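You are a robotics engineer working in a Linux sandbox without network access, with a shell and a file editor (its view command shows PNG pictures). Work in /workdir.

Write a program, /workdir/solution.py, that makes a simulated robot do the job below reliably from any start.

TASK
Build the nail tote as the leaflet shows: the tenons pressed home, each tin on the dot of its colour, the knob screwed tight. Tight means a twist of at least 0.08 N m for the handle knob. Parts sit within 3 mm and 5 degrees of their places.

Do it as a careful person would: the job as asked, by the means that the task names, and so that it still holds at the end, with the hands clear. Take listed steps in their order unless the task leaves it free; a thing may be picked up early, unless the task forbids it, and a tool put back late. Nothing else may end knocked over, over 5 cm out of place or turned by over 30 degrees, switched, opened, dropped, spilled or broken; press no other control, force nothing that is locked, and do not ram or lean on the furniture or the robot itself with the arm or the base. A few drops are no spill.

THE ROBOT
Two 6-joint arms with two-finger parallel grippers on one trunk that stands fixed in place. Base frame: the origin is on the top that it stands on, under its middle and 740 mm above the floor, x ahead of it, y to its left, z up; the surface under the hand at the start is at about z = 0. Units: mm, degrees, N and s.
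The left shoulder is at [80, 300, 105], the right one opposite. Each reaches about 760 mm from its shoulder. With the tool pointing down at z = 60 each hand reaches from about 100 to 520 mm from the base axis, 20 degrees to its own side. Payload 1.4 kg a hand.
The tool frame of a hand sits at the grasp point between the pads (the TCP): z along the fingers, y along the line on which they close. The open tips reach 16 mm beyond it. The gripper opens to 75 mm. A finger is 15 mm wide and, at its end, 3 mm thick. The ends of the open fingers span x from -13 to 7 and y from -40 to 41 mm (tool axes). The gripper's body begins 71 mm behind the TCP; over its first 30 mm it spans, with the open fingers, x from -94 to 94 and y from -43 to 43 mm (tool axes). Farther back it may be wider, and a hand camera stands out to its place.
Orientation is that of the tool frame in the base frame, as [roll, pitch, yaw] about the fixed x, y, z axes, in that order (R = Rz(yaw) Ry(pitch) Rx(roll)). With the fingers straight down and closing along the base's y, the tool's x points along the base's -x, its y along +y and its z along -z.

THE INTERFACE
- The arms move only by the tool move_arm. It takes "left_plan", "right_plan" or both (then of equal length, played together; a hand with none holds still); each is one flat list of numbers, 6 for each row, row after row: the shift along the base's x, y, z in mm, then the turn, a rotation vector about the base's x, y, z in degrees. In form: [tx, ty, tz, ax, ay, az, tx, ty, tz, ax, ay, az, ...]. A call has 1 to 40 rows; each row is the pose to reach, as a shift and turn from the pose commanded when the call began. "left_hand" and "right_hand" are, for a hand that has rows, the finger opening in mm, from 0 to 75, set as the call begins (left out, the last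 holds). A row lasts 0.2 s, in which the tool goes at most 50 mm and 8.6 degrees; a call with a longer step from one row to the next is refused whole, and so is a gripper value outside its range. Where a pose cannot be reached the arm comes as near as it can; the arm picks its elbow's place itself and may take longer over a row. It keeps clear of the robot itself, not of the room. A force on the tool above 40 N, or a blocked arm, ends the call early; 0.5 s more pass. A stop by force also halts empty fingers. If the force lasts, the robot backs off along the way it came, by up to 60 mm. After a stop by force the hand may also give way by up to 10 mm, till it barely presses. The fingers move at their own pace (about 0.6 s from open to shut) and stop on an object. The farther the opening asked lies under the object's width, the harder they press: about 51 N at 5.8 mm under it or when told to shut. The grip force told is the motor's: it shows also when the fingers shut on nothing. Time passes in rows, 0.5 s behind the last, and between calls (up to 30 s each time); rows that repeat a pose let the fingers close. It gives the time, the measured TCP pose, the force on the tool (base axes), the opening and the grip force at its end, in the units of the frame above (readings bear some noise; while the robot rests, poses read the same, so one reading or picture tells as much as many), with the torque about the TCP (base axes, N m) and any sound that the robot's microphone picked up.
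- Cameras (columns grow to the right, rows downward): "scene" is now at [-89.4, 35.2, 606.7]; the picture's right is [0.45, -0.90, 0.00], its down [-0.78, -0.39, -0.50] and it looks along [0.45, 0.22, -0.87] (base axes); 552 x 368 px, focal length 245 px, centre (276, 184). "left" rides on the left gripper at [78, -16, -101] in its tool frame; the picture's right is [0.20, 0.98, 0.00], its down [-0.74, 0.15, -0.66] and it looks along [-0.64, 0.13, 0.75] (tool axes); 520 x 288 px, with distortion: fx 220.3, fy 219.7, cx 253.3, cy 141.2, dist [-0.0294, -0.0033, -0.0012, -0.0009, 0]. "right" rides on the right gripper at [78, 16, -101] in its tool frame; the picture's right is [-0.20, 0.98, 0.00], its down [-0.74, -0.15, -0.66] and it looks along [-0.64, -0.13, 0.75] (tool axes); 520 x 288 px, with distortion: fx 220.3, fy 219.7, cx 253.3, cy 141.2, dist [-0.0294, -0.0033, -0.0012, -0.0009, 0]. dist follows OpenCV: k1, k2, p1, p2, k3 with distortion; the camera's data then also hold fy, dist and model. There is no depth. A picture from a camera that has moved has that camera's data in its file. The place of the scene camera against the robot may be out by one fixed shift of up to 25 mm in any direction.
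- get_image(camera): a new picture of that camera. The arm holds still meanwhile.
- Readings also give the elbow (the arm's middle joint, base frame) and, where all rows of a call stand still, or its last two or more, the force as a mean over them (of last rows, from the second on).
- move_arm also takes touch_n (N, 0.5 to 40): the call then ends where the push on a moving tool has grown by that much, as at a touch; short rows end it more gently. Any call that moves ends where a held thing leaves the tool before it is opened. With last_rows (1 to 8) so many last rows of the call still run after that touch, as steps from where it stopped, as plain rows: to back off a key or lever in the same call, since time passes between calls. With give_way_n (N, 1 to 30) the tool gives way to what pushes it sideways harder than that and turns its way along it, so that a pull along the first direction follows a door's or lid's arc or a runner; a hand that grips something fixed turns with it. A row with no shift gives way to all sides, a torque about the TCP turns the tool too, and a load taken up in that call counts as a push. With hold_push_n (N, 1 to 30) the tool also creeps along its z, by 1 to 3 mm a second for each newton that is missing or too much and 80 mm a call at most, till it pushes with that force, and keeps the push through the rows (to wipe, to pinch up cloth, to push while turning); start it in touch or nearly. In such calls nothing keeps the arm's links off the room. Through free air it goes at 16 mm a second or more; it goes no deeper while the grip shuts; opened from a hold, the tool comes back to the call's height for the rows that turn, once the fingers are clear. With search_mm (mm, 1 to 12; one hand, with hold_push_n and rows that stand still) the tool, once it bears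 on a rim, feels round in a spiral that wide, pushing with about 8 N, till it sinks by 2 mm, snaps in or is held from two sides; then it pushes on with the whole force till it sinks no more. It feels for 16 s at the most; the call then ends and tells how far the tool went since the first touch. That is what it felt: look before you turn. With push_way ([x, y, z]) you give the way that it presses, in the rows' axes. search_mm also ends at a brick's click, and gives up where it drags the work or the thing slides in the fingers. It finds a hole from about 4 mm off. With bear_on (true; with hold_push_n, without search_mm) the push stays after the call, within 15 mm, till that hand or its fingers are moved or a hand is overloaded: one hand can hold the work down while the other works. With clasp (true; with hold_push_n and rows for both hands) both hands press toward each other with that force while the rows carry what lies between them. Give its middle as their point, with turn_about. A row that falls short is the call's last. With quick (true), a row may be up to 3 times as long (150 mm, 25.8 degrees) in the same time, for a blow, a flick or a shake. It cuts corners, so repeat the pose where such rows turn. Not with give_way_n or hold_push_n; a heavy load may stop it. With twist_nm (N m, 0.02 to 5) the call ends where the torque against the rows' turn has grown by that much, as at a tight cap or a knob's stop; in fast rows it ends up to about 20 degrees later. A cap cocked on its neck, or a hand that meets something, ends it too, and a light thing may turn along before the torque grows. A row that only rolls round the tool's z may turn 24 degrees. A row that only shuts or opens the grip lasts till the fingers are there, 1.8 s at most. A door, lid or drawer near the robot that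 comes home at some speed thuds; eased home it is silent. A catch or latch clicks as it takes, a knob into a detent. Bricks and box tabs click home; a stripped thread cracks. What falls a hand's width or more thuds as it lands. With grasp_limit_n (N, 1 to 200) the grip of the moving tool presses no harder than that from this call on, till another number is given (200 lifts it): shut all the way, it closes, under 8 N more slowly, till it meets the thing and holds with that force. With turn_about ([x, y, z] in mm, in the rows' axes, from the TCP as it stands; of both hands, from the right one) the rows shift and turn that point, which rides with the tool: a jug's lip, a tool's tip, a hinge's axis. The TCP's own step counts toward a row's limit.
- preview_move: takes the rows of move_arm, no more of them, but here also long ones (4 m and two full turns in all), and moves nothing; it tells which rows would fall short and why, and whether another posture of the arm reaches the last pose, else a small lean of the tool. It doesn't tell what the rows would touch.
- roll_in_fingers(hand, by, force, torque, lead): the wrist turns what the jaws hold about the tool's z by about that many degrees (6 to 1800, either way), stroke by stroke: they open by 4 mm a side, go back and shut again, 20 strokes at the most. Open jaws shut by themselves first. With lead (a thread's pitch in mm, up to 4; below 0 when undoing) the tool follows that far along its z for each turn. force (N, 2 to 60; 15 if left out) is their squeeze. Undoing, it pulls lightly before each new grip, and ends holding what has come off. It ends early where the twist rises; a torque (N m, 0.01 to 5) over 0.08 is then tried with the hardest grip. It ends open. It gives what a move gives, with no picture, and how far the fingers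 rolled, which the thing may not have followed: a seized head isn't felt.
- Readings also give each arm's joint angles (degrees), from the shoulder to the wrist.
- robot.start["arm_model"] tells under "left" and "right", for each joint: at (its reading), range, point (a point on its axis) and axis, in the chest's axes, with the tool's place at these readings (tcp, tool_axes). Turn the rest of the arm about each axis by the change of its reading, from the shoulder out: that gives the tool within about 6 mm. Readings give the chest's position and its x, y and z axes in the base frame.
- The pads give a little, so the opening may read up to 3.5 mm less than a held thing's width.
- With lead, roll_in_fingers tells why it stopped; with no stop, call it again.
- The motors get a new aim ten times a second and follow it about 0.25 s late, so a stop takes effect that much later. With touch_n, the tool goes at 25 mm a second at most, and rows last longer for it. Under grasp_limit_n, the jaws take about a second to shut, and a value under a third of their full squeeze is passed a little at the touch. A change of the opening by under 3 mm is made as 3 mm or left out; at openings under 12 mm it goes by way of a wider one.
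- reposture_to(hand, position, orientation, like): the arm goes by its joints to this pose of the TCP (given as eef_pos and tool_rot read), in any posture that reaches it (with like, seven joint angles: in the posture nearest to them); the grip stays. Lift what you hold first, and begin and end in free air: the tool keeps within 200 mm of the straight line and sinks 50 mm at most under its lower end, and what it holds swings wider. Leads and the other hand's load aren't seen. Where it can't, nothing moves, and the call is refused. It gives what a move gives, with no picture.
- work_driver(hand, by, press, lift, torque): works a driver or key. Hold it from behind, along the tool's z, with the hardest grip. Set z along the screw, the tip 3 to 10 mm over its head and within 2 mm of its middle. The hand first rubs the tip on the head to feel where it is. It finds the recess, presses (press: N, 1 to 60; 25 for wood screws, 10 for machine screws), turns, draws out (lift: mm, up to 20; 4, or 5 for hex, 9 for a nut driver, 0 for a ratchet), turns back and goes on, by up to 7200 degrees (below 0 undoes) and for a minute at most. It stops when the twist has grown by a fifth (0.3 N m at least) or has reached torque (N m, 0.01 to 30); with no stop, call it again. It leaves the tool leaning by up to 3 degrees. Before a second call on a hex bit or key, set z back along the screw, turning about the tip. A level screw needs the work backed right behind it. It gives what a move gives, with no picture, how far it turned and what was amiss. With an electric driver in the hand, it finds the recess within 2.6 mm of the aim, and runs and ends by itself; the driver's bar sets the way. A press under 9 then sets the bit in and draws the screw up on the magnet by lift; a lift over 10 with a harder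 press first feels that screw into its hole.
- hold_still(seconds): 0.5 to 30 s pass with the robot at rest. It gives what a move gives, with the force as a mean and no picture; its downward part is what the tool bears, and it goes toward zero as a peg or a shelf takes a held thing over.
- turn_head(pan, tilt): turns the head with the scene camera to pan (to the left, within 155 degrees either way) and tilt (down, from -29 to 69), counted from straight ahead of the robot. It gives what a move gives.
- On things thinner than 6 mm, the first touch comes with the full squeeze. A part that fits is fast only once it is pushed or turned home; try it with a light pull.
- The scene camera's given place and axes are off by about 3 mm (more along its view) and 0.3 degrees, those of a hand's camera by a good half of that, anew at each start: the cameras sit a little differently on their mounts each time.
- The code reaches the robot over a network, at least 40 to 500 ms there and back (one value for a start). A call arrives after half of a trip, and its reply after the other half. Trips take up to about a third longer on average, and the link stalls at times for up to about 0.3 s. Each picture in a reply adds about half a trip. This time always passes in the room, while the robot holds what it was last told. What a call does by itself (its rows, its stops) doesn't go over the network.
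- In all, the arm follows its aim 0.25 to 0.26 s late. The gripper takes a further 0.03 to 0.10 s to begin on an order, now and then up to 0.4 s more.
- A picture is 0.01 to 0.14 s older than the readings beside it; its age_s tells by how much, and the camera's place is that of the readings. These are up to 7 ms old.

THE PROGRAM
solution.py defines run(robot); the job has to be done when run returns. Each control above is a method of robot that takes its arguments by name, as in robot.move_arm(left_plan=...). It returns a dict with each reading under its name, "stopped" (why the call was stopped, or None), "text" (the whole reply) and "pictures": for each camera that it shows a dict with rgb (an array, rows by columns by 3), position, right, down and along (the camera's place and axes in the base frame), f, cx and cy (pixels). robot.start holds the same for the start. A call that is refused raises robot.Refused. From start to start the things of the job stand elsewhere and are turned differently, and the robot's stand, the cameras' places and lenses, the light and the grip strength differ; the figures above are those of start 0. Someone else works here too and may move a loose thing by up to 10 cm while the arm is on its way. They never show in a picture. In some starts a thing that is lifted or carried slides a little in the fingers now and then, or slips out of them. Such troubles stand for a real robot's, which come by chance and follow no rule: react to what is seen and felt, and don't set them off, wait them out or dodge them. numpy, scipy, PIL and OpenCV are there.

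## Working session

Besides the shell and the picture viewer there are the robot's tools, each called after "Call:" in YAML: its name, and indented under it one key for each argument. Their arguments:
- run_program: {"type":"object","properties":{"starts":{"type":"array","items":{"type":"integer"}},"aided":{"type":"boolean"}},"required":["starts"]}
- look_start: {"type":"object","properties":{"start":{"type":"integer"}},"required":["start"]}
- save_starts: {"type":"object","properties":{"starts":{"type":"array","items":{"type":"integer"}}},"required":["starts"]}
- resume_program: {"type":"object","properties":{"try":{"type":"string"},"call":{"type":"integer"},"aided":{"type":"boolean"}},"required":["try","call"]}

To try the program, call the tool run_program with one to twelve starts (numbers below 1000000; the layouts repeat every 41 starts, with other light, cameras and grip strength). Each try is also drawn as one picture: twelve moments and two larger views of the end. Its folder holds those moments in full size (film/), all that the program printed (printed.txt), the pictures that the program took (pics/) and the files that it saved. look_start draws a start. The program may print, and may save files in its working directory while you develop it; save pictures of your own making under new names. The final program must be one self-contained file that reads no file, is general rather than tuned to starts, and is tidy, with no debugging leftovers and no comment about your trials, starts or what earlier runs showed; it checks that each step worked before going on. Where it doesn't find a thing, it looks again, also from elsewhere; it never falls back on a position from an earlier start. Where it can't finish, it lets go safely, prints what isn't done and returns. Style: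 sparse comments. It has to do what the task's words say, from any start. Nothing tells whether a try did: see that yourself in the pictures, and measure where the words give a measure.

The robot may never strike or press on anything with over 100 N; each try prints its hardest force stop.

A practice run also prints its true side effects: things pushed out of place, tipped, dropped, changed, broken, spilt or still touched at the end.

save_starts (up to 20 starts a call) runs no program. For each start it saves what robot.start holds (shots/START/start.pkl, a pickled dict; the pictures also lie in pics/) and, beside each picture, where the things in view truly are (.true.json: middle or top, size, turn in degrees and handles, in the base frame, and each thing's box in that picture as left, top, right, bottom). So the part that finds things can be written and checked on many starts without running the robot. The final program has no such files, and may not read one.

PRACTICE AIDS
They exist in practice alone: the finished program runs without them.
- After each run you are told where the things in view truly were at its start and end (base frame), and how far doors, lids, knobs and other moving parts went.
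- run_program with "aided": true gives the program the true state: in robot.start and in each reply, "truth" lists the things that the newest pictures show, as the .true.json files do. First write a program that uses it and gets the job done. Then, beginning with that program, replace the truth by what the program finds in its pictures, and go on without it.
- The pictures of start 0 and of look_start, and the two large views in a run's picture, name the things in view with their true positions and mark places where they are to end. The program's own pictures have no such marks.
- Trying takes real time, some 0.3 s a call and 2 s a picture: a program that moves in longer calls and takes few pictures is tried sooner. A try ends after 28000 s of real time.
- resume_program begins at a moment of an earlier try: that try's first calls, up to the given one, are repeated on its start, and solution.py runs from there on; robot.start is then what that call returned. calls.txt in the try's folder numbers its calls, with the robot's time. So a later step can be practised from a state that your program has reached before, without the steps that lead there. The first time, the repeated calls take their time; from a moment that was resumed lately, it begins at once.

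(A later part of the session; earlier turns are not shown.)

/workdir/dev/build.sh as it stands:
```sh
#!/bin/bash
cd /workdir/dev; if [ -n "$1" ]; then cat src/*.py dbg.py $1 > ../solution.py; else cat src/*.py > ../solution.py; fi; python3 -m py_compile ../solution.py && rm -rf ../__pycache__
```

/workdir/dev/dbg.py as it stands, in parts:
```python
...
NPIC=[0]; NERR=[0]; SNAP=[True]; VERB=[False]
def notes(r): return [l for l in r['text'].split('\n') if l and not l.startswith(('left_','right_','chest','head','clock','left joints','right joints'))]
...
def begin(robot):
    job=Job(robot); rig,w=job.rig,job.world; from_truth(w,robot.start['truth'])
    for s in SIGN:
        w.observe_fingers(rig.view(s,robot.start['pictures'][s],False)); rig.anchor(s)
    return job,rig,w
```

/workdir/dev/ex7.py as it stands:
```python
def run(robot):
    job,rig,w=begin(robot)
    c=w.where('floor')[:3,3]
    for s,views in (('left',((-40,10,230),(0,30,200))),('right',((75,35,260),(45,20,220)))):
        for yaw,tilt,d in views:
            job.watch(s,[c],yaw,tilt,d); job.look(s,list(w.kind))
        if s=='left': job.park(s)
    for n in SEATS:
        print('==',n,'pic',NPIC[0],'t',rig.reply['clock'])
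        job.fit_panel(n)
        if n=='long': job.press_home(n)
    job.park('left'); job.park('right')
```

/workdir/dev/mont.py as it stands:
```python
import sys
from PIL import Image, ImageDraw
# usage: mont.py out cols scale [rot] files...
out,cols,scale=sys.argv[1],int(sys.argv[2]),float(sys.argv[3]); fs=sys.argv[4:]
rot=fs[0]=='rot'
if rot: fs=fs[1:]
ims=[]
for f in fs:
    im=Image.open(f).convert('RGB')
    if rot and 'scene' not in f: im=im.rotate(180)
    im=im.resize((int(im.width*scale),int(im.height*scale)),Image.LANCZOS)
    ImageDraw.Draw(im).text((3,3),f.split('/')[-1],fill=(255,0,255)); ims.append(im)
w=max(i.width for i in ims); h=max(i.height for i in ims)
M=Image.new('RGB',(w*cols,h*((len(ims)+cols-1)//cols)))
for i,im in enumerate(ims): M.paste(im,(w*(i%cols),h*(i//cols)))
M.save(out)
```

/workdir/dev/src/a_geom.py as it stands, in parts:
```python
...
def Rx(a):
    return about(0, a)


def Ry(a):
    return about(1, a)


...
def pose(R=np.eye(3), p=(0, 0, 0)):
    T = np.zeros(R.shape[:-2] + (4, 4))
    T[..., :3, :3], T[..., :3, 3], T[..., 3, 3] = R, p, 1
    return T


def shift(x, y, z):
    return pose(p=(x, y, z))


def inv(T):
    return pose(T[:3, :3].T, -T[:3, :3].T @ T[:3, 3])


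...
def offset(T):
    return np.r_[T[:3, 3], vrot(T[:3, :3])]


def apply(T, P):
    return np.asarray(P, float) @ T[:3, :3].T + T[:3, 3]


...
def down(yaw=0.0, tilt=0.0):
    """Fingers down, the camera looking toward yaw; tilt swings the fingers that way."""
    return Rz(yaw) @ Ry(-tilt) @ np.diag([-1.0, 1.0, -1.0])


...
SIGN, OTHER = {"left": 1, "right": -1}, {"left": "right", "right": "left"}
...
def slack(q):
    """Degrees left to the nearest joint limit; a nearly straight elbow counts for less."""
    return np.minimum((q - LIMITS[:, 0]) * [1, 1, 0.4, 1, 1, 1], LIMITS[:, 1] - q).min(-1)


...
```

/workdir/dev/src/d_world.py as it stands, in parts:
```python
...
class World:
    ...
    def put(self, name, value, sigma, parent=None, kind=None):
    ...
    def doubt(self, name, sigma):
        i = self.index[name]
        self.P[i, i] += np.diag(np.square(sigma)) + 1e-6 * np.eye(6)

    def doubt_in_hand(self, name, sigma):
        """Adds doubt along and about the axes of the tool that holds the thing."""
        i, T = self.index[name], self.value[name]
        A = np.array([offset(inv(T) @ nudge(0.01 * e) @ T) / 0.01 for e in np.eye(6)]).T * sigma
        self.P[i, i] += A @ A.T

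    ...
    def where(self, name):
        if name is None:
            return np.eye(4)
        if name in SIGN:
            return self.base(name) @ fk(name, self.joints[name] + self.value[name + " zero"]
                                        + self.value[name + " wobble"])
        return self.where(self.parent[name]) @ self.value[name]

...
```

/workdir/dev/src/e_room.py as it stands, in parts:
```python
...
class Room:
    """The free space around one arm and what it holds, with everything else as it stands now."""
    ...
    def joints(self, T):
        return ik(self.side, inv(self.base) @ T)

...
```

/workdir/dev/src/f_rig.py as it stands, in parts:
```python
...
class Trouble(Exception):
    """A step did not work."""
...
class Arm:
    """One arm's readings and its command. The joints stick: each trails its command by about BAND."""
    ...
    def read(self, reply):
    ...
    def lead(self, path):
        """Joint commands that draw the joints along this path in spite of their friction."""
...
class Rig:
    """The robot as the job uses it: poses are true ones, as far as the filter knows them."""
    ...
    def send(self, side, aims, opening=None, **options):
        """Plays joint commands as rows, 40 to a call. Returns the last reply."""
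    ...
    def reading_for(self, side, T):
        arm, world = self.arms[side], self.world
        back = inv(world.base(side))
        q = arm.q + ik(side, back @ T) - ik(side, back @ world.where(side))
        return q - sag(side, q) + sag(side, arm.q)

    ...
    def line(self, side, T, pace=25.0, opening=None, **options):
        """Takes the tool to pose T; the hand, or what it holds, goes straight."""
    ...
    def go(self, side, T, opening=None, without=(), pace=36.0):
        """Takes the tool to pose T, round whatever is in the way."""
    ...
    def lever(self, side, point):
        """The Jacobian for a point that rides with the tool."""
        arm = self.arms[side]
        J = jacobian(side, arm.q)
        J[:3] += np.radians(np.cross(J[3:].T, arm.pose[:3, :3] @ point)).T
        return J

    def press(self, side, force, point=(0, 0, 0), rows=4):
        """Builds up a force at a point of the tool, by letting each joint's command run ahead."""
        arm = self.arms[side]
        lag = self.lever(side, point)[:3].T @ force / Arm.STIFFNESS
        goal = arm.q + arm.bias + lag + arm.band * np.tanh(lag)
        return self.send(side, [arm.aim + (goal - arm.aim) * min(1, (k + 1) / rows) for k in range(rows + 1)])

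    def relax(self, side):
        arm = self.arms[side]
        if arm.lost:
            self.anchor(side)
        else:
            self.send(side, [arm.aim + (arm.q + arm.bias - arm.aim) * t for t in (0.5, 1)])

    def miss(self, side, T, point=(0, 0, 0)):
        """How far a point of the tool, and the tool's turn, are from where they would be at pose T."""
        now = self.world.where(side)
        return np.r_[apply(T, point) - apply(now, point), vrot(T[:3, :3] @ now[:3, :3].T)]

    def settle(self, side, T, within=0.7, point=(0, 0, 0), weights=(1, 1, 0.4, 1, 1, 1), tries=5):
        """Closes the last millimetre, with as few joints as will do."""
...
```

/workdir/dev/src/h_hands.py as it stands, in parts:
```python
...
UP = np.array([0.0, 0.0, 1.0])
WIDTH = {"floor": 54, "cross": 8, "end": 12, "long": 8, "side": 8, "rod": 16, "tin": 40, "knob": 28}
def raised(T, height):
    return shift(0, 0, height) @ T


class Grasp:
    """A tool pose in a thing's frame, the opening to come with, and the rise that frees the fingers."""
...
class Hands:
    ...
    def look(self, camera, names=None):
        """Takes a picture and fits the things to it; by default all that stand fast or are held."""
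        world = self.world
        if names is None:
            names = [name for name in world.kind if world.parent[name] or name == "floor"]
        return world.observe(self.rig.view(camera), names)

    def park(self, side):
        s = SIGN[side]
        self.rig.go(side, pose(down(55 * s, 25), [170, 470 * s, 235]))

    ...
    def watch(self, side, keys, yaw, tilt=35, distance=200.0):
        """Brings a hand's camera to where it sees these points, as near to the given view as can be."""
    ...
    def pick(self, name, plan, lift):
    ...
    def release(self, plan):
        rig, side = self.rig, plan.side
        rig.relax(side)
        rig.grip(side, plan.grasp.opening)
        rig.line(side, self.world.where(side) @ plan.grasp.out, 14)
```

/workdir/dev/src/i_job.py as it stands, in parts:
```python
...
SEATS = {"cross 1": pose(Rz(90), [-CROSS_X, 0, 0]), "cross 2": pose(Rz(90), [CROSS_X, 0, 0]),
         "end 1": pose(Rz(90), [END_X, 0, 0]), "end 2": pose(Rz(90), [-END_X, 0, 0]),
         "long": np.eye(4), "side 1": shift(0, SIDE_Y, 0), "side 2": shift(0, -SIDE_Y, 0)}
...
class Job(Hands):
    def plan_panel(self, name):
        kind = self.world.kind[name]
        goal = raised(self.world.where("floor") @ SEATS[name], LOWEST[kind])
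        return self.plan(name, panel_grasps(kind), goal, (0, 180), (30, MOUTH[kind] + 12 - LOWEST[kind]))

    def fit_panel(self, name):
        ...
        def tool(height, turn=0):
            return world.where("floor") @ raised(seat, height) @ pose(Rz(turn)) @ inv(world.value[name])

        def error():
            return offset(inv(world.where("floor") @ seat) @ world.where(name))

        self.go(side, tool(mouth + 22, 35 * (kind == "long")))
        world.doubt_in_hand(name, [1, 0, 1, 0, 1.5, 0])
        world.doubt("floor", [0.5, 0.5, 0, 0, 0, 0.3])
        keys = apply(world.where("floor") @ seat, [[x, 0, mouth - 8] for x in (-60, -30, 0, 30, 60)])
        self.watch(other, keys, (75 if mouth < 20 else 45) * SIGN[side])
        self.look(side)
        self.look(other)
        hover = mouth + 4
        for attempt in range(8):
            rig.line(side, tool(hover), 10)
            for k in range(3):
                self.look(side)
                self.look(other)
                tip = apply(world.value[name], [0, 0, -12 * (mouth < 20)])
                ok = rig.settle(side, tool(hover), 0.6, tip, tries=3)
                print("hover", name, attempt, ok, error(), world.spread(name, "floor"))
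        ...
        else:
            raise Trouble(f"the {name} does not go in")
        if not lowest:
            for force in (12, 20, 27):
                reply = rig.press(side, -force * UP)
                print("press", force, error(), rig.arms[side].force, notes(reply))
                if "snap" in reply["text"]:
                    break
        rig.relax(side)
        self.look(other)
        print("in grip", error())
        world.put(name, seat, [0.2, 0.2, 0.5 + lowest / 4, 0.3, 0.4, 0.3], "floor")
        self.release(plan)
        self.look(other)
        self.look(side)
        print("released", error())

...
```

```bash
cd /workdir; head -n 62 runs/011_start3/printed.txt | cut -c1-150
```

```text
== cross 1 pic 4 t 19.6
hover cross 1 0 True [-0.3  0.  14.8 -0.1 -0.1 -0. ] [0.1 0.1 0.1 0.1 0.1 0.1]
sunk [-0.7  0.7 11.1 -0.2 -0.1  0.1] [ 2.5 -1.  14.7]
hover cross 1 1 False [-0.5 -0.  12.   0.4  0.7 -0.5] [0.8 0.8 0.6 0.2 0.2 0.2]
hover cross 1 1 False [-0.5 -0.3 14.6  0.2  0.3 -0. ] [0.7 0.7 0.6 0.2 0.2 0.2]
hover cross 1 1 True [ 0.4  0.  15.   0.1  0.1  0. ] [0.6 0.6 0.5 0.2 0.2 0.2]
sunk [-0.8  0.4 11.1  0.  -0.1 -0.2] [ 4.8 -1.  16.9]
hover cross 1 2 True [ 0.2  0.3 13.7  0.3 -0.   0.2] [0.6 0.5 0.3 0.1 0.1 0.2]
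sunk [ 0.8  0.2 11.4 -0.3 -0.3  0.5] [ 2.7 -1.5 16. ]
hover cross 1 3 False [ 0.3 -0.2 15.2  0.2  0.6  0.1] [0.6 0.5 0.4 0.1 0.1 0.1]
hover cross 1 3 False [ 0.2  0.3 13.8  0.5  0.8 -0.2] [0.5 0.5 0.4 0.1 0.1 0.2]
hover cross 1 3 False [-2.5  2.4 12.   0.2  0.6 -0.3] [0.8 0.7 0.6 0.2 0.2 0.2]
sunk [-2.9  2.2 11.3 -0.   0.3 -0.5] [ 2.8 -0.4 16.3]
hover cross 1 4 False [-1.1  0.1 15.6 -0.   0.5 -0.3] [0.8 0.7 0.5 0.2 0.2 0.2]
hover cross 1 4 False [-0.3  0.8 12.6  0.5  0.5 -0.2] [0.8 0.8 0.5 0.2 0.2 0.2]
hover cross 1 4 False [-0.5 -0.2 13.6  0.3  0.4 -0.4] [0.6 0.6 0.5 0.1 0.1 0.2]
sunk [ 0.3 -1.   0.8 -0.5  0.4 -0.1] [ 4.7 -1.5 10.8]
  !! t=103  ['heard: snap']
press 12 [ 0.9 -0.1 -0.6 -0.5  0.3  0.1] [-0.6 -0.6 20.9] ['heard: snap']
in grip [ 0.4  0.3  0.1 -0.5  0.4  0.3]
released [ 0.1  0.   0.3 -0.  -0.1  0.1]
== cross 2 pic 32 t 109.0
hover cross 2 0 False [-0.9  1.1 15.  -0.1  0.3 -0.3] [0.8 0.7 0.5 0.2 0.2 0.2]
hover cross 2 0 False [ 0.2  0.2 17.2  0.1 -0.4  0.4] [0.7 0.7 0.6 0.2 0.2 0.2]
hover cross 2 0 False [ 0.   0.9 15.6  0.2 -0.1 -0.1] [0.7 0.7 0.5 0.2 0.2 0.2]
sunk [-0.5  1.7 11.2 -0.1 -0.2  0.3] [ 5.5 -1.5 13.4]
hover cross 2 1 False [ 0.4 -0.1 13.9  0.4  0.2  0.3] [0.7 0.7 0.5 0.2 0.2 0.2]
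hover cross 2 1 True [ 0.1 -0.1 13.5  0.   0.3 -0.3] [0.3 0.4 0.3 0.1 0.1 0.2]
sunk [ 2.3 -0.5  2.  -0.7 -0.1 -0.1] [ 7.6 -1.5  8.9]
press 12 [ 4.1  0.2  0.5 -0.6 -0.4 -0.1] [ 2.7 -1.8 18.9] []
press 20 [ 3.9  0.8 -1.1 -0.4 -0.3  0.1] [ 1.5 -0.8 26. ] []
press 27 [ 2.7  1.3 -3.6 -0.2 -0.1  0. ] [ 2.6 -1.4 31.7] []
in grip [ 2.6  0.2  1.1 -0.8 -0.2 -0. ]
released [-0.3  0.2  1.2 -0.1 -0.1 -0.1]
== end 1 pic 48 t 171.9
hover end 1 0 False [-2.9  2.  13.9  0.1  0.3 -0.6] [1.  1.1 0.9 0.2 0.2 0.2]
hover end 1 0 False [ 0.6 -0.2 17.2 -0.3 -0.6  0.4] [1.  0.9 0.6 0.2 0.2 0.2]
hover end 1 0 False [ 0.4 -0.3 16.7  0.  -0.4 -0.3] [0.8 0.9 0.7 0.2 0.2 0.2]
sunk [ 0.2  2.3 13.  -0.7 -1.  -0.5] [-1.1 -1.2 10.3]
hover end 1 1 False [-1.5 -0.3 17.   0.2  0.4 -0.2] [1.  1.1 0.8 0.2 0.2 0.2]
hover end 1 1 False [-1.4  0.4 16.3  0.1  0.6 -0.3] [1.  1.1 0.8 0.2 0.2 0.2]
hover end 1 1 False [-1.1  0.  16.7  0.   0.4 -0.1] [0.9 0.9 0.6 0.2 0.2 0.2]
sunk [-2.5 -0.1 12.7 -1.4 -0.2 -0.5] [ 0.3 -2.4 10.7]
  see 64 l 
hover end 1 2 False [-1.  -1.6 16.7 -0.2  0.4 -0.3] [1.1 1.2 0.8 0.2 0.2 0.2]
hover end 1 2 False [-2.6  1.3 15.3  0.1  0.6  0.7] [1.  0.9 0.5 0.2 0.2 0.2]
hover end 1 2 False [ 0.8  1.7 16.6  0.4 -0.2  0.3] [1.  1.1 0.5 0.2 0.2 0.2]
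sunk [ 0.9  4.6 12.6 -0.5 -0.8 -0.7] [ 0.4 -1.5 11.4]
hover end 1 3 False [ 0.  -0.1 16.2  0.5  0.1 -0.4] [1.  1.1 0.9 0.2 0.2 0.2]
hover end 1 3 False [-0.6 -1.2 16.1  0.1  0.4 -0.2] [0.7 0.7 0.5 0.2 0.1 0.2]
hover end 1 3 False [-0.1 -0.5 16.1  0.4  0.3 -0.4] [0.5 0.6 0.4 0.1 0.1 0.1]
sunk [ 1.   0.9 12.4 -1.2 -0.9 -0.4] [ 1.  -1.9 10.1]
hover end 1 4 False [ 2.4 -2.1 13.5 -0.1 -0.1 -0. ] [0.9 1.1 0.8 0.2 0.1 0.2]
hover end 1 4 False [-1.5 -0.5 13.  -0.3  0.3  0.6] [0.8 0.9 0.7 0.2 0.1 0.2]
hover end 1 4 False [ 1.3 -1.  11.9 -0.5 -0.4 -0.1] [1.  1.2 0.8 0.2 0.2 0.2]
sunk [ 1.  -0.7 10.7 -1.  -1.2 -0.2] [-1.5 -0.7 12.6]
hover end 1 5 False [ 4.8 -0.7 13.4 -0.3 -0.8  0.1] [1.  1.2 0.9 0.2 0.2 0.2]
hover end 1 5 False [-0.8  0.4 12.2 -0.5  0.2 -0.3] [0.9 1.  0.8 0.2 0.2 0.2]
hover end 1 5 False [-3.4  0.8 14.1 -0.6  0.6 -0.2] [0.9 0.9 0.6 0.2 0.2 0.2]
sunk [-3.7  1.5 12.4 -0.6 -0.7 -0.6] [-2.6 -1.4 14.7]
hover end 1 6 False [ 0.1  2.3 15.3  0.5  0.2 -0.5] [0.9 1.1 0.7 0.2 0.1 0.2]
hover end 1 6 False [ 0.5 -5.6 15.6 -0.7  0.3 -0.7] [1.  1.1 0.6 0.2 0.2 0.2]
```

View /workdir/runs/011_start3/film.png

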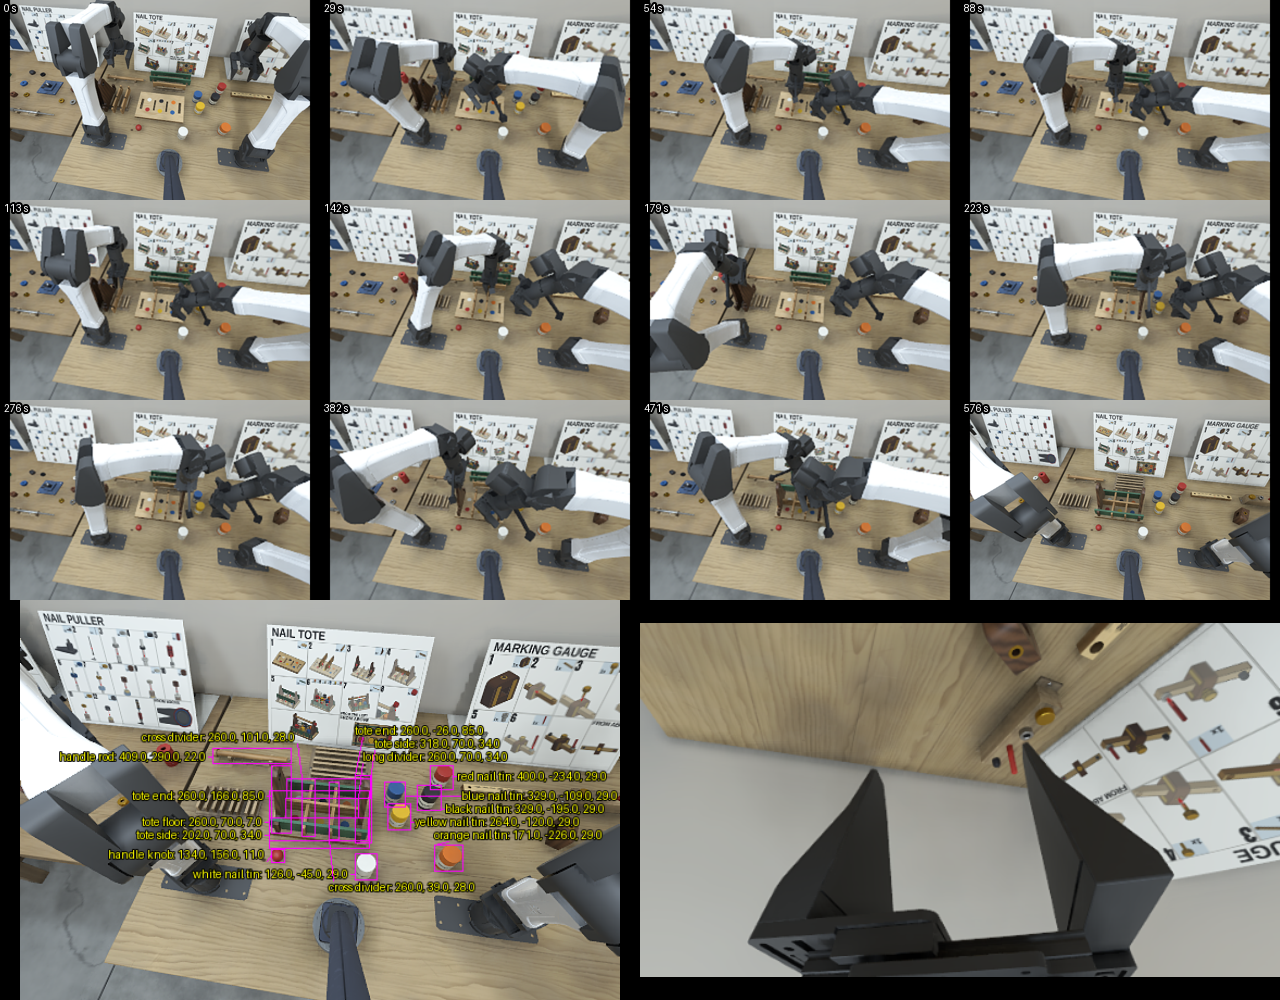

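```bash
cd /workdir/dev
python3 - <<'E'
p='src/f_rig.py'; s=open(p).read()
s=s.replace('''    def relax(self''','''    def seek(self, side, force, way, radius):
        """Pushes along the way, and feels round for the hole where the load bears on a rim."""
        return self.send(side, [self.arms[side].aim] * 3, hold_push_n=force, search_mm=radius,
                         push_way=[float(v) for v in way])

    def relax(self''')
open(p,'w').write(s)
p='src/i_job.py'; s=open(p).read()
a=s.index('        hover = mouth + 4'); b=s.index('        rig.relax(side)\n        self.look(other)')
s=s[:a]+'''        hover = mouth + 5
        for attempt in range(8):
            rig.line(side, tool(hover), 10)
            self.look(side)
            self.look(other)
            tip = apply(world.value[name], [0, 0, -12 * (mouth < 20)])
            ok = rig.settle(side, tool(hover), 1.3, tip, (1, 1, 0.2, 1, 1, 1.5), tries=4)
            print("hover", attempt, ok, error())
            if mouth < 20:
                t = rig.reply["clock"]
                reply = rig.seek(side, 12, -UP, 4)
                print("seek %.0fs" % (reply["clock"] - t), error(), rig.arms[side].force, notes(reply))
                rig.relax(side)
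            else:
                rig.line(side, tool(lowest - 2), 6)
            height = error()[2]
            print("sunk", error(), rig.arms[side].force)
            if height < max(lowest + 3, 6):
                break
            hover = height + 4
        else:
            raise Trouble(f"the {name} does not go in")
        if mouth < 20:
            for force in (12, 20, 27):
                reply = rig.press(side, -force * UP)
                if "snap" in reply["text"]:
                    break
            print("press", force, error(), rig.arms[side].force)
'''+s[b:]
open(p,'w').write(s)
E
sed -e 's/for n in SEATS:/for n in list(SEATS)[:4]:/' ex7.py > ex8.py; ./build.sh ex8.py
```

```text
(no output)
```

Call:
run_program:
  starts: [3]
  aided: true

```text
start 3: the program crashed; ended at 390 s after 161 calls; force stops 0; side effects: nt end1 is still touched; picture: runs/012_start3/film.png
truly, at the start (base frame, mm): tote floor middle [260.0, 70.0, 7.0], turned -90.0 degrees; long divider middle [385.0, 40.0, 24.0], turned -90.0 degrees; tote side middle [425.0, 40.0, 24.0], turned -90.0 degrees; tote side middle [465.0, 40.0, 24.0], turned -90.0 degrees; red nail tin middle [400.0, -234.0, 29.0], turned 117.0 degrees; yellow nail tin middle [264.0, -120.0, 29.0], turned 79.0 degrees; blue nail tin middle [329.0, -109.0, 29.0], turned -79.0 degrees; white nail tin middle [126.0, -45.0, 29.0], turned -54.0 degrees; black nail tin middle [329.0, -195.0, 29.0], turned 174.0 degrees; orange nail tin middle [171.0, -226.0, 29.0], turned -164.0 degrees; handle rod middle [409.0, 290.0, 22.0], turned 0.0 degrees; cross divider middle [260.0, 247.0, 30.0], turned -90.0 degrees; cross divider middle [260.0, 289.0, 30.0], turned -90.0 degrees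; tote end middle [260.0, 331.0, 87.0], turned -90.0 degrees; tote end middle [260.0, 373.0, 87.0], turned -90.0 degrees; handle knob middle [134.0, 156.0, 11.0], turned -103.0 degrees
truly, at the end (base frame, mm): tote floor middle [258.0, 69.0, 7.0], turned -91.0 degrees; long divider middle [385.0, 40.0, 24.0], turned -90.0 degrees; tote side middle [425.0, 40.0, 24.0], turned -90.0 degrees; tote side middle [465.0, 40.0, 24.0], turned -90.0 degrees; red nail tin middle [400.0, -234.0, 29.0], turned 117.0 degrees; yellow nail tin middle [264.0, -120.0, 29.0], turned 79.0 degrees; blue nail tin middle [329.0, -109.0, 29.0], turned -79.0 degrees; white nail tin middle [126.0, -45.0, 29.0], turned -54.0 degrees; black nail tin middle [329.0, -195.0, 29.0], turned 174.0 degrees; orange nail tin middle [171.0, -226.0, 29.0], turned -164.0 degrees; handle rod middle [409.0, 290.0, 22.0], turned 0.0 degrees; cross divider middle [259.0, 100.0, 29.0], turned -91.0 degrees; cross divider middle [258.0, 38.0, 29.0], turned -91.0 degrees; tote end middle [253.0, -36.0, 100.0], turned -93.0 degrees; tote end middle [260.0, 373.0, 87.0], turned -90.0 degrees; handle knob middle [134.0, 156.0, 11.0], turned -103.0 degrees
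commanded pose is now the measured one']
sunk [-0.7 -0.6  5.3  0.   2.8 -1.2] [-0.5 -0.9 -0.1]
press 27 [ 1.  -0.3  0.8  0.3  2.5 -1.2] [-2.1  0.4 28.3]
in grip [-0.7 -1.1  6.3 -0.1  2.7 -1.3]
released [-0.1  0.2  1.  -0.1  0.4 -0.2]
== end 1 pic 24 t 161.5
hover 0 True [ 0.4 -0.5 14.9  0.4 -0.2 -0.6]
seek 18s [ 9.5 -1.8 11.8 -0.1 -5.3 -2.3] [ 1.6 -0.5 11.4] ['the left tool went since the first touch: [0.2, -1.3, -1.2]']
sunk [11.9 -0.4 12.9 -0.  -5.7 -2.2] [-0.6  0.2  1.3]
hover 1 True [ 0.3 -0.  17.3  0.4 -0.1 -0.1]
seek 18s [ 0.4 -2.6  7.4  0.8 -0.5  0. ] [ 1.1  5.7 10.3] ['the left tool went since the first touch: [2.2, -1.4, -2.0]']
sunk [ 4.7 -1.2  8.8  0.8 -1.1  0.2] [0.  0.6 0.9]
hover 2 False [ 0.7  1.9 13.7  0.5 -0.4 -0.1]
seek 18s [ 2.5  0.7 13.  -0.2 -0.7  0.2] [-2.9 -0.3 10.6] ['the left tool went since the first touch: [0.3, 0.1, -0.1]']
sunk [ 2.8  0.7 13.8 -0.2 -0.8 -0.1] [ 0.2 -0.4  0.4]
hover 3 True [-1.  -0.4 18.5 -0.  -0.  -0.1]
seek 19s [-1.   2.2 13.1  0.   0.2 -0.6] [-2.3 -1.6 10.2] ['the left tool went since the first touch: [0.6, 0.3, -0.1]']
sunk [-0.9  2.4 13.6  0.   0.1 -0.7] [1.  0.5 1. ]
hover 4 True [ 0.1 -0.1 16.6  0.  -0.1 -0.1]
seek 19s [ 5.1  2.6 12.2  0.3 -1.5 -0.4] [-2.6  1.8  6.9] ['the left tool went since the first touch: [0.6, 0.6, -0.3]']
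sunk [ 4.8  2.7 12.9  0.2 -1.5 -0.6] [0.4 0.1 0.8]
  see 40 l 
hover 5 True [ 0.2  0.5 17.5  0.4  0.4 -0.4]
seek 18s [ 0.7  1.4 13.2  0.4  0.3 -2.2] [-0.3 -3.2 10.3] ['the left tool went since the first touch: [0.5, 0.2, -0.1]']
sunk [ 0.4  1.2 13.7  0.4  0.3 -2.2] [0.1 0.1 1.1]
hover 6 True [-0.7  0.2 19.9  0.2  0.   0.1]
seek 19s [ 1.1  0.7 13.3 -1.1 -1.3 -2.7] [-3.   0.6  8. ] ['the left tool went since the first touch: [0.5, 0.2, -0.2]']
sunk [ 1.7  1.  14.1 -1.2 -1.4 -2.9] [0.  0.4 0.3]
hover 7 True [ 0.5 -0.6 19.3  0.3 -0.2  0.1]
seek 18s [ 12.3 -11.3  12.7  -1.5  -3.4  -0.5] [-2.5 -1.6 11.4] ['the left tool went since the first touch: [0.5, 0.0, -0.5]']
sunk [ 12.3 -11.2  13.7  -1.4  -3.5  -0.9] [0.4 0.5 0.1]
Traceback (most recent call last):
  File "solution.py", line 1270, in run
    job.fit_panel(n)
    ~~~~~~~~~~~~~^^^
  File "solution.py", line 1187, in fit_panel
    raise Trouble(f"the {name} does not go in")
<run_path>.Trouble: the end 1 does not go in
```

```bash
cd /workdir; head -n 28 runs/012_start3/printed.txt | cut -c1-330;  python3 dev/mont.py /tmp/a.png 2 0.75 runs/012_start3/o02[89]*.jpg runs/012_start3/o03[01]*.jpg
```

```text
== cross 1 pic 4 t 19.9
hover 0 True [ 0.3 -0.1 16.2  0.  -0.3  0. ]
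seek 19s [-0.7 -1.4 -0.3 -0.8  0.5  0.1] [-1.2  5.5  9. ] ['the left tool went since the first touch: [0.6, 0.5, -0.4]']
sunk [-0.6 -0.8  0.3 -0.8  0.6  0.1] [-0.6  0.6  4. ]
press 27 [-1.1  2.2 -4.8 -0.1  1.   0.3] [-0.9  0.7 29.8]
in grip [ 0.6  0.4  1.2 -0.9  0.6  0.4]
released [ 0.2  0.1 -0.2 -0.1  0.1 -0. ]
== cross 2 pic 14 t 86.3
hover 0 True [-0.1  0.6 15.5  0.2 -0.1 -0.1]
seek 18s [-4.7  0.5 11.8  0.2  1.8  0.5] [-0.2  0.6 10.6] ['the left tool went since the first touch: [0.2, 0.0, -0.4]']
sunk [-4.6  2.3 13.   0.4  1.9  0.6] [ 0.1 -0.5  0.6]
hover 1 False [-0.3  1.3 18.3  0.5 -0.3 -0.1]
  !! t=149 stopped in row 3 (left hand): it sank and bears again, or is held from two sides; the commanded pose is now the measured one ['the left tool went since the first touch: [1.9, -1.4, -8.3]', 'stopped in row 3 (left hand): it sank and bears again, or is held from two sides; the commanded pose is now the measured one']
seek 7s [-1.  -0.9  5.1  0.   2.8 -1.3] [-0.5 -0.6  1.7] ['the left tool went since the first touch: [1.9, -1.4, -8.3]', 'stopped in row 3 (left hand): it sank and bears again, or is held from two sides; the commanded pose is now the measured one']
sunk [-0.7 -0.6  5.3  0.   2.8 -1.2] [-0.5 -0.9 -0.1]
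press 27 [ 1.  -0.3  0.8  0.3  2.5 -1.2] [-2.1  0.4 28.3]
in grip [-0.7 -1.1  6.3 -0.1  2.7 -1.3]
released [-0.1  0.2  1.  -0.1  0.4 -0.2]
== end 1 pic 24 t 161.5
hover 0 True [ 0.4 -0.5 14.9  0.4 -0.2 -0.6]
seek 18s [ 9.5 -1.8 11.8 -0.1 -5.3 -2.3] [ 1.6 -0.5 11.4] ['the left tool went since the first touch: [0.2, -1.3, -1.2]']
sunk [11.9 -0.4 12.9 -0.  -5.7 -2.2] [-0.6  0.2  1.3]
hover 1 True [ 0.3 -0.  17.3  0.4 -0.1 -0.1]
seek 18s [ 0.4 -2.6  7.4  0.8 -0.5  0. ] [ 1.1  5.7 10.3] ['the left tool went since the first touch: [2.2, -1.4, -2.0]']
sunk [ 4.7 -1.2  8.8  0.8 -1.1  0.2] [0.  0.6 0.9]
hover 2 False [ 0.7  1.9 13.7  0.5 -0.4 -0.1]
seek 18s [ 2.5  0.7 13.  -0.2 -0.7  0.2] [-2.9 -0.3 10.6] ['the left tool went since the first touch: [0.3, 0.1, -0.1]']
sunk [ 2.8  0.7 13.8 -0.2 -0.8 -0.1] [ 0.2 -0.4  0.4]
```

View /tmp/a.png

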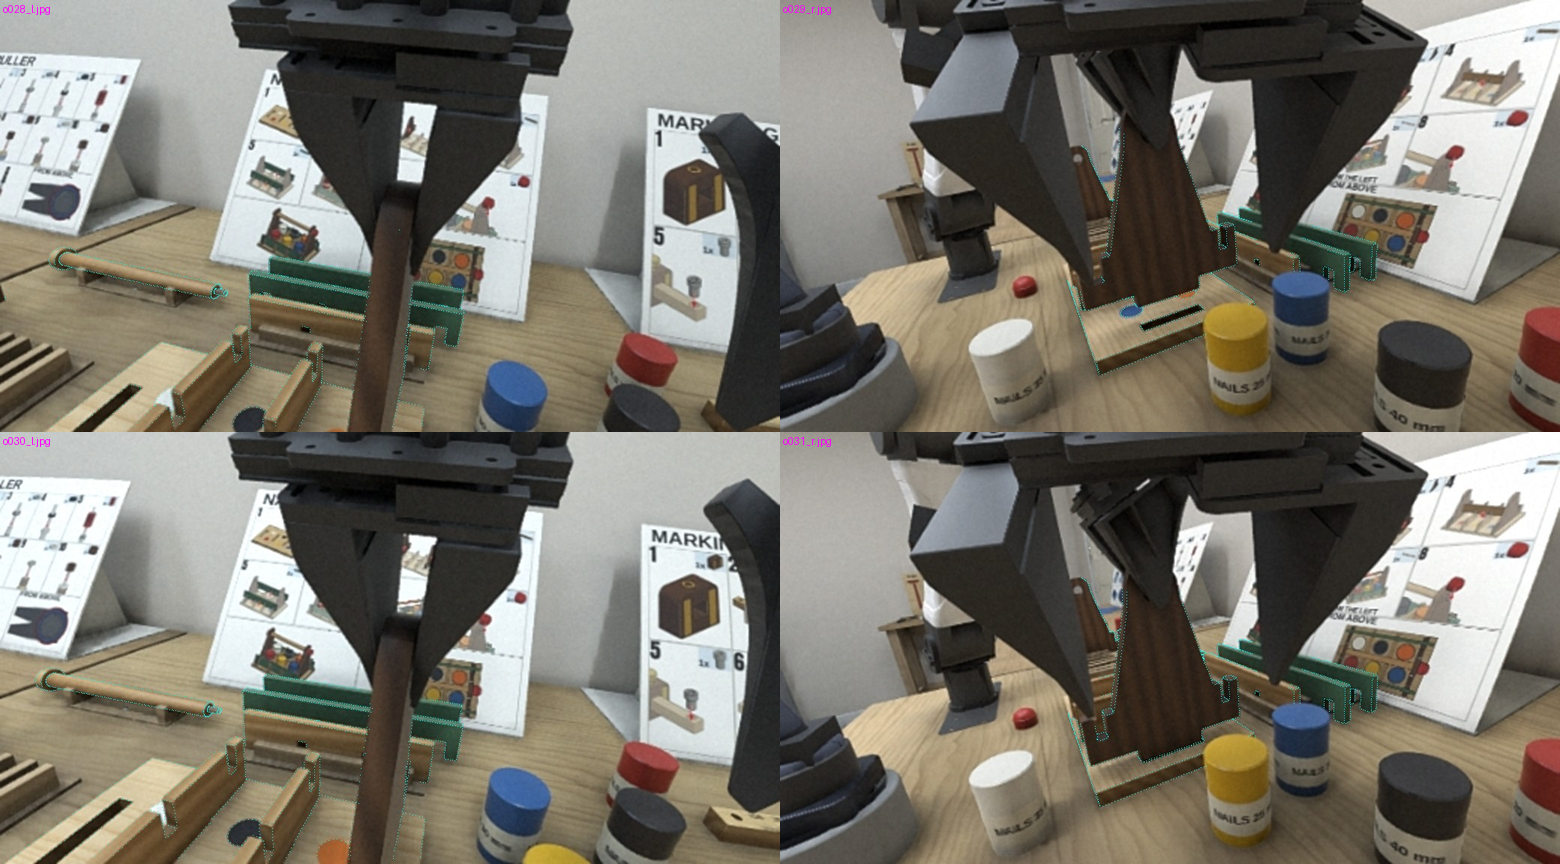

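```bash
cd /workdir/dev
python3 - <<'E'
p='src/f_rig.py'; s=open(p).read()
a=s.index('    def seek('); b=s.index('    def relax(')
s=s[:a]+'''    def guide(self, side, poses, forces, point):
        """Takes the tool through poses, row by row, while a point of it pushes with the given forces."""
        J = self.lever(side, point)[:3]
        aims = self.arms[side].lead([self.reading_for(side, T) for T in poses])
        return self.send(side, [aim + J.T @ force / Arm.STIFFNESS for aim, force in zip(aims, forces)])

'''+s[b:]
open(p,'w').write(s)
E
cat > ex9.py <<'E'
def run(robot):
    job,rig,w=begin(robot); world=w; self=job
    c=w.where('floor')[:3,3]
    for s,views in (('left',((-40,10,230),(0,30,200))),('right',((75,35,260),(45,20,220)))):
        for yaw,tilt,d in views:
            job.watch(s,[c],yaw,tilt,d); job.look(s,list(w.kind))
        job.park(s)
    for name in list(SEATS)[:4]:
        print('==',name,'pic',NPIC[0],'t',rig.reply['clock'])
        kind, plan = world.kind[name], self.plan_panel(name)
        side, other, seat = plan.side, OTHER[plan.side], SEATS[name] @ plan.turn_to
        self.pick(name, plan, 30)
        def tool(T): return world.where("floor") @ seat @ T @ inv(world.value[name])
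        def error(): return offset(inv(world.where("floor") @ seat) @ world.where(name))
        self.go(side, tool(shift(0,0,34)))
        world.doubt_in_hand(name, [1, 0, 1, 0, 1.5, 0])
        keys = apply(world.where("floor") @ seat, [[x, 0, 4] for x in (-60, -30, 0, 30, 60)])
        self.watch(other, keys, 75)
        self.look(side); self.look(other)
        half=WIDTH[kind]/2
        room=Room(world,side,without=(name,other))
        for trial,(sx,sy) in enumerate(((1,1),(-1,1),(1,-1),(-1,-1))):
            V=np.array([30*sx,half*sy,-12])
            def tipped(x,y,z,a,b): return pose(Ry(a*sx)@Rx(-b*sy),[sx*(30-x),sy*(half-y),z])@shift(*-V)
            ease=slack(room.joints(tool(tipped(4,2.5,4,6,8))))
            if ease<2: print('skip',sx,sy,ease); continue
            rig.line(side,tool(shift(0,0,22)),10)
            rig.line(side,tool(tipped(4,2.5,4,6,8)),12)
            world.doubt("floor", [0.5, 0.5, 0, 0, 0, 0.3]); world.doubt_in_hand(name, [.5, 0, .5, 0, .7, 0])
            self.look(side); self.look(other)
            tip=apply(world.value[name],V)
            ok=rig.settle(side,tool(tipped(4,2.5,4,6,8)),1.3,tip,(.6,1,.5,.5,.5,1),tries=3)
            def vertex(): return (apply(inv(world.where("floor") @ seat) @ world.where(name),V)-[30*sx,half*sy,0])*[sx,sy,1]
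            out='%d %d %s v0 %s'%(sx,sy,ok,vertex())
            R=(world.where("floor")@seat)[:3,:3]
            keysteps=[(0,(4,2.5,4,6,8),(0,0,0)),(3,(4,2.5,-.8,6,8),(0,0,2)),(3,(4,0,-2,6,8),(0,2.8,2)),(4,(4,0,-2.5,6,0),(0,1,1)),(3,(0,0,-3,6,0),(1.5,0,.5)),(5,(0,0,-8,0,0),(1.5,0,3)),(3,(0,0,-11,0,0),(0,0,3))]
            P=[];F=[]
            for (_,a,fa),(n,b,fb) in zip(keysteps,keysteps[1:]):
                for t in (np.arange(n)+1)/n:
                    P.append(tool(tipped(*(np.array(a)*(1-t)+np.array(b)*t)))); F.append(R@((np.array(fa)*(1-t)+np.array(fb)*t)*[sx,sy,-1]))
            for k0,k1 in ((0,3),(3,6),(6,10),(10,13),(13,21)):
                rig.guide(side,P[k0:k1],F[k0:k1],tip); out+=' %s'%vertex()
            print(out,error(),'OK' if error()[2]<5 else 'FAIL')
            rig.relax(side)
        if error()[2]>5:
            print('not in'); return
        world.put(name, seat, [0.2, 0.2, 0.5, 0.3, 0.4, 0.3], "floor")
        self.release(plan)
        grasps = [Grasp(down(yaw, tilt), np.array([0, 0, 154 if kind=='end' else 40])-down(yaw,tilt)[:,2]*16, 6 if kind=='end' else 24, 14, abs(tilt) / 10) for yaw in (range(0,360,15) if kind=='end' else (90, 270)) for tilt in (0, 10,20,30)]
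        plan = self.plan(name, grasps, world.where(name), (0,), (14, 14))
        side, T = plan.side, world.where(name) @ plan.grasp.G
        self.go(side, raised(T, 15), opening=plan.grasp.opening)
        self.look(side)
        T = world.where(name) @ plan.grasp.G
        rig.settle(side, raised(T, 15), 1.0)
        rig.line(side, raised(T, -3), 8)
        for force in (8,11,14,17,20,23,26,29):
            reply = rig.press(side, -force * UP, (0, 0, 16),2)
            if "snap" in reply["text"]: break
        print("press", force, rig.miss(side, T), rig.arms[side].force,side,plan.grasp.cost,plan.score)
        rig.relax(side)
        rig.line(side, raised(T, 15), 12)
    job.park('left'); job.park('right')
E
./build.sh ex9.py
```

```text
(no output)
```

Call:
run_program:
  starts: [3]
  aided: true

```text
start 3: the program ran to its end; ended at 452 s after 299 calls; force stops 0; side effects: none; picture: runs/013_start3/film.png
truly, at the start (base frame, mm): tote floor middle [260.0, 70.0, 7.0], turned -90.0 degrees; long divider middle [385.0, 40.0, 24.0], turned -90.0 degrees; tote side middle [425.0, 40.0, 24.0], turned -90.0 degrees; tote side middle [465.0, 40.0, 24.0], turned -90.0 degrees; red nail tin middle [400.0, -234.0, 29.0], turned 117.0 degrees; yellow nail tin middle [264.0, -120.0, 29.0], turned 79.0 degrees; blue nail tin middle [329.0, -109.0, 29.0], turned -79.0 degrees; white nail tin middle [126.0, -45.0, 29.0], turned -54.0 degrees; black nail tin middle [329.0, -195.0, 29.0], turned 174.0 degrees; orange nail tin middle [171.0, -226.0, 29.0], turned -164.0 degrees; handle rod middle [409.0, 290.0, 22.0], turned 0.0 degrees; cross divider middle [260.0, 247.0, 30.0], turned -90.0 degrees; cross divider middle [260.0, 289.0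, 30.0], turned -90.0 degrees; tote end middle [260.0, 331.0, 87.0], turned -90.0 degrees; tote end middle [260.0, 373.0, 87.0], turned -90.0 degrees; handle knob middle [134.0, 156.0, 11.0], turned -103.0 degrees
truly, at the end (base frame, mm): tote floor middle [259.0, 68.0, 7.0], turned -92.0 degrees; long divider middle [385.0, 40.0, 24.0], turned -90.0 degrees; tote side middle [425.0, 40.0, 24.0], turned -90.0 degrees; tote side middle [465.0, 40.0, 24.0], turned -90.0 degrees; red nail tin middle [400.0, -234.0, 29.0], turned 117.0 degrees; yellow nail tin middle [264.0, -120.0, 29.0], turned 79.0 degrees; blue nail tin middle [329.0, -109.0, 29.0], turned -79.0 degrees; white nail tin middle [126.0, -45.0, 29.0], turned -54.0 degrees; black nail tin middle [329.0, -195.0, 29.0], turned 174.0 degrees; orange nail tin middle [171.0, -226.0, 29.0], turned -164.0 degrees; handle rod middle [409.0, 290.0, 22.0], turned 0.0 degrees; cross divider middle [259.0, 99.0, 28.0], turned -91.0 degrees; cross divider middle [258.0, 37.0, 28.0], turned -92.0 degrees; tote end middle [256.0, -28.0, 85.0], turned -91.0 degrees; tote end middle [261.0, 164.0, 85.0], turned -91.0 degrees; handle knob middle [134.0, 156.0, 11.0], turned -103.0 degrees
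2.8   3.  -10.9] [-2.7  3.1  0.8  0.4  0.4  0.3] OK
1 -1 True v0 [-3.9 -2.5  3.2] [-2.6 -0.8 -4.7] [-2.5  4.4 -3.6] [-2.8  4.5 -5.8] [ 4.   2.6 -3.2] [  5.1   1.8 -10.6] [ 5.  -1.6  1.1 -0.4 -0.6 -0.3] OK
-1 -1 True v0 [-3.6 -2.5  3.1] [-5.1 -2.1 -1.2] [-2.3  5.3 -3.7] [-5.2  6.6 -4.8] [ 0.3  3.8 -4.6] [  1.1   4.9 -10.7] [-1.1 -4.3  1.1 -1.   0.2  0.7] OK
  !! t=139  ['heard: snap']
press 14 [ 1.5 -1.5  0.6 -0.6 -0.5 -0. ] [-1.6 -0.1 18.6] left 0.0 11.787030171238008
== cross 2 pic 18 t 141.3
1 1 True v0 [-3.5 -2.6  4.2] [-1.  -1.1 -3.8] [-1.9  0.2 -4.8] [-0.2  3.4 -3.4] [ 1.8  1.7 -2.6] [  3.3   1.4 -11.4] [ 3.3  1.1  0.5 -0.  -0.1  0.6] OK
-1 1 True v0 [-2.9 -2.   4.1] [-8.7 -1.2 -4.5] [-8.5  0.3 -4.8] [-8.5  3.7 -4.1] [ 0.5  3.  -5.1] [  1.3   1.2 -11.4] [-1.3  1.   0.5  0.1  0.2 -0.3] OK
skip 1 -1 -3.122296322803578
-1 -1 False v0 [-3.9 -2.6  0.5] [-6.  -0.4 -5.1] [-7.5  7.  -2.9] [-5.4  8.5 -6.2] [ 0.7  6.2 -4.9] [  1.3   7.1 -11.1] [-1.3 -6.8  0.8 -1.1 -0.1  0.1] OK
  !! t=239  ['heard: snap']
press 17 [ 1.9 -1.1  1.3 -0.5 -0.6  0.2] [ 0.2 -0.9 21.4] left 0.0 11.822112185192521
== end 1 pic 29 t 241.7
1 1 True v0 [-3.2 -2.1  5.7] [-4.7  0.7  0.3] [-3.4  2.7  0.4] [-2.8  9.   1.1] [ 6.1 -4.5  1.2] [15.  -6.8  2.2] [14.6 -6.7 12.9 -2.1 -2.8  0.7] FAIL
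-1 1 True v0 [-5.  -2.7  3.3] [-2.8 -0.6  0.3] [-3.5  6.1  0.7] [-3.5  8.1  1. ] [-2.7  8.8  0.7] [-1.2  6.8 -0.1] [ 0.9  6.2 12.2  0.2 -0.5 -0.9] FAIL
skip 1 -1 1.0506440030279407
-1 -1 True v0 [-4.9 -3.1  5.5] [-5.2 -3.5 -0.2] [ 0.3 11.4 -2.7] [-1.2 12.8 -4.8] [ 0.2  9.4 -4.4] [ 4.9  9.7 -9.5] [-4.7 -9.8  2.2 -1.3  0.2 -0.6] OK
  !! t=334  ['heard: snap']
press 17 [ 0.5 -1.6  2.8 -0.5  0.2  0.4] [-1.6  1.3 17.9] left 2.0 9.98227711381087
== end 2 pic 40 t 336.3
  see 45 r 
  see 47 r 
1 1 True v0 [-2.7 -1.8  3.9] [-2.6  2.  -1.2] [-1.3  4.  -1.6] [-1.2  7.7 -0.6] [20.  -3.9 -0.8] [22.5 -2.7  3.2] [21.6 -2.6 13.  -0.9 -4.4  0.1] FAIL
-1 1 True v0 [-5.1 -2.5  5.2] [-3.2 -0.7 -0.2] [-4.4  2.6 -0.2] [-4.5  2.   0.3] [-3.1  3.9 -0. ] [-3.8  1.6 -0.5] [ 3.4  1.1 12.2 -0.1 -1.2 -0.9] FAIL
1 -1 True v0 [-5.4 -2.5  5.1] [-3.8 -3.4 -0.3] [-4.4  7.  -1.1] [-1.9 11.5 -4.1] [ 5.  10.1 -1.8] [ 5.8  8.2 -7.1] [ 5.7 -7.1  4.2 -1.3 -1.  -1.4] OK
-1 -1 False v0 [-3.3 -0.1  3.8] [-1.9 -2.2  0.1] [-5.7  8.9 -4.1] [-6.3  9.3 -3.1] [ 1.9  5.6 -3.1] [ 3.8  7.7 -9.6] [-3.7 -7.3  2.  -1.2  0.6  0.3] OK
  see 54 l 
  !! t=440  ['heard: snap']
press 14 [ 0.8  0.2 -0.6  0.5  0.4 -0.2] [-1.3  0.7 18.2] left 1.0 10.746473086551818
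```

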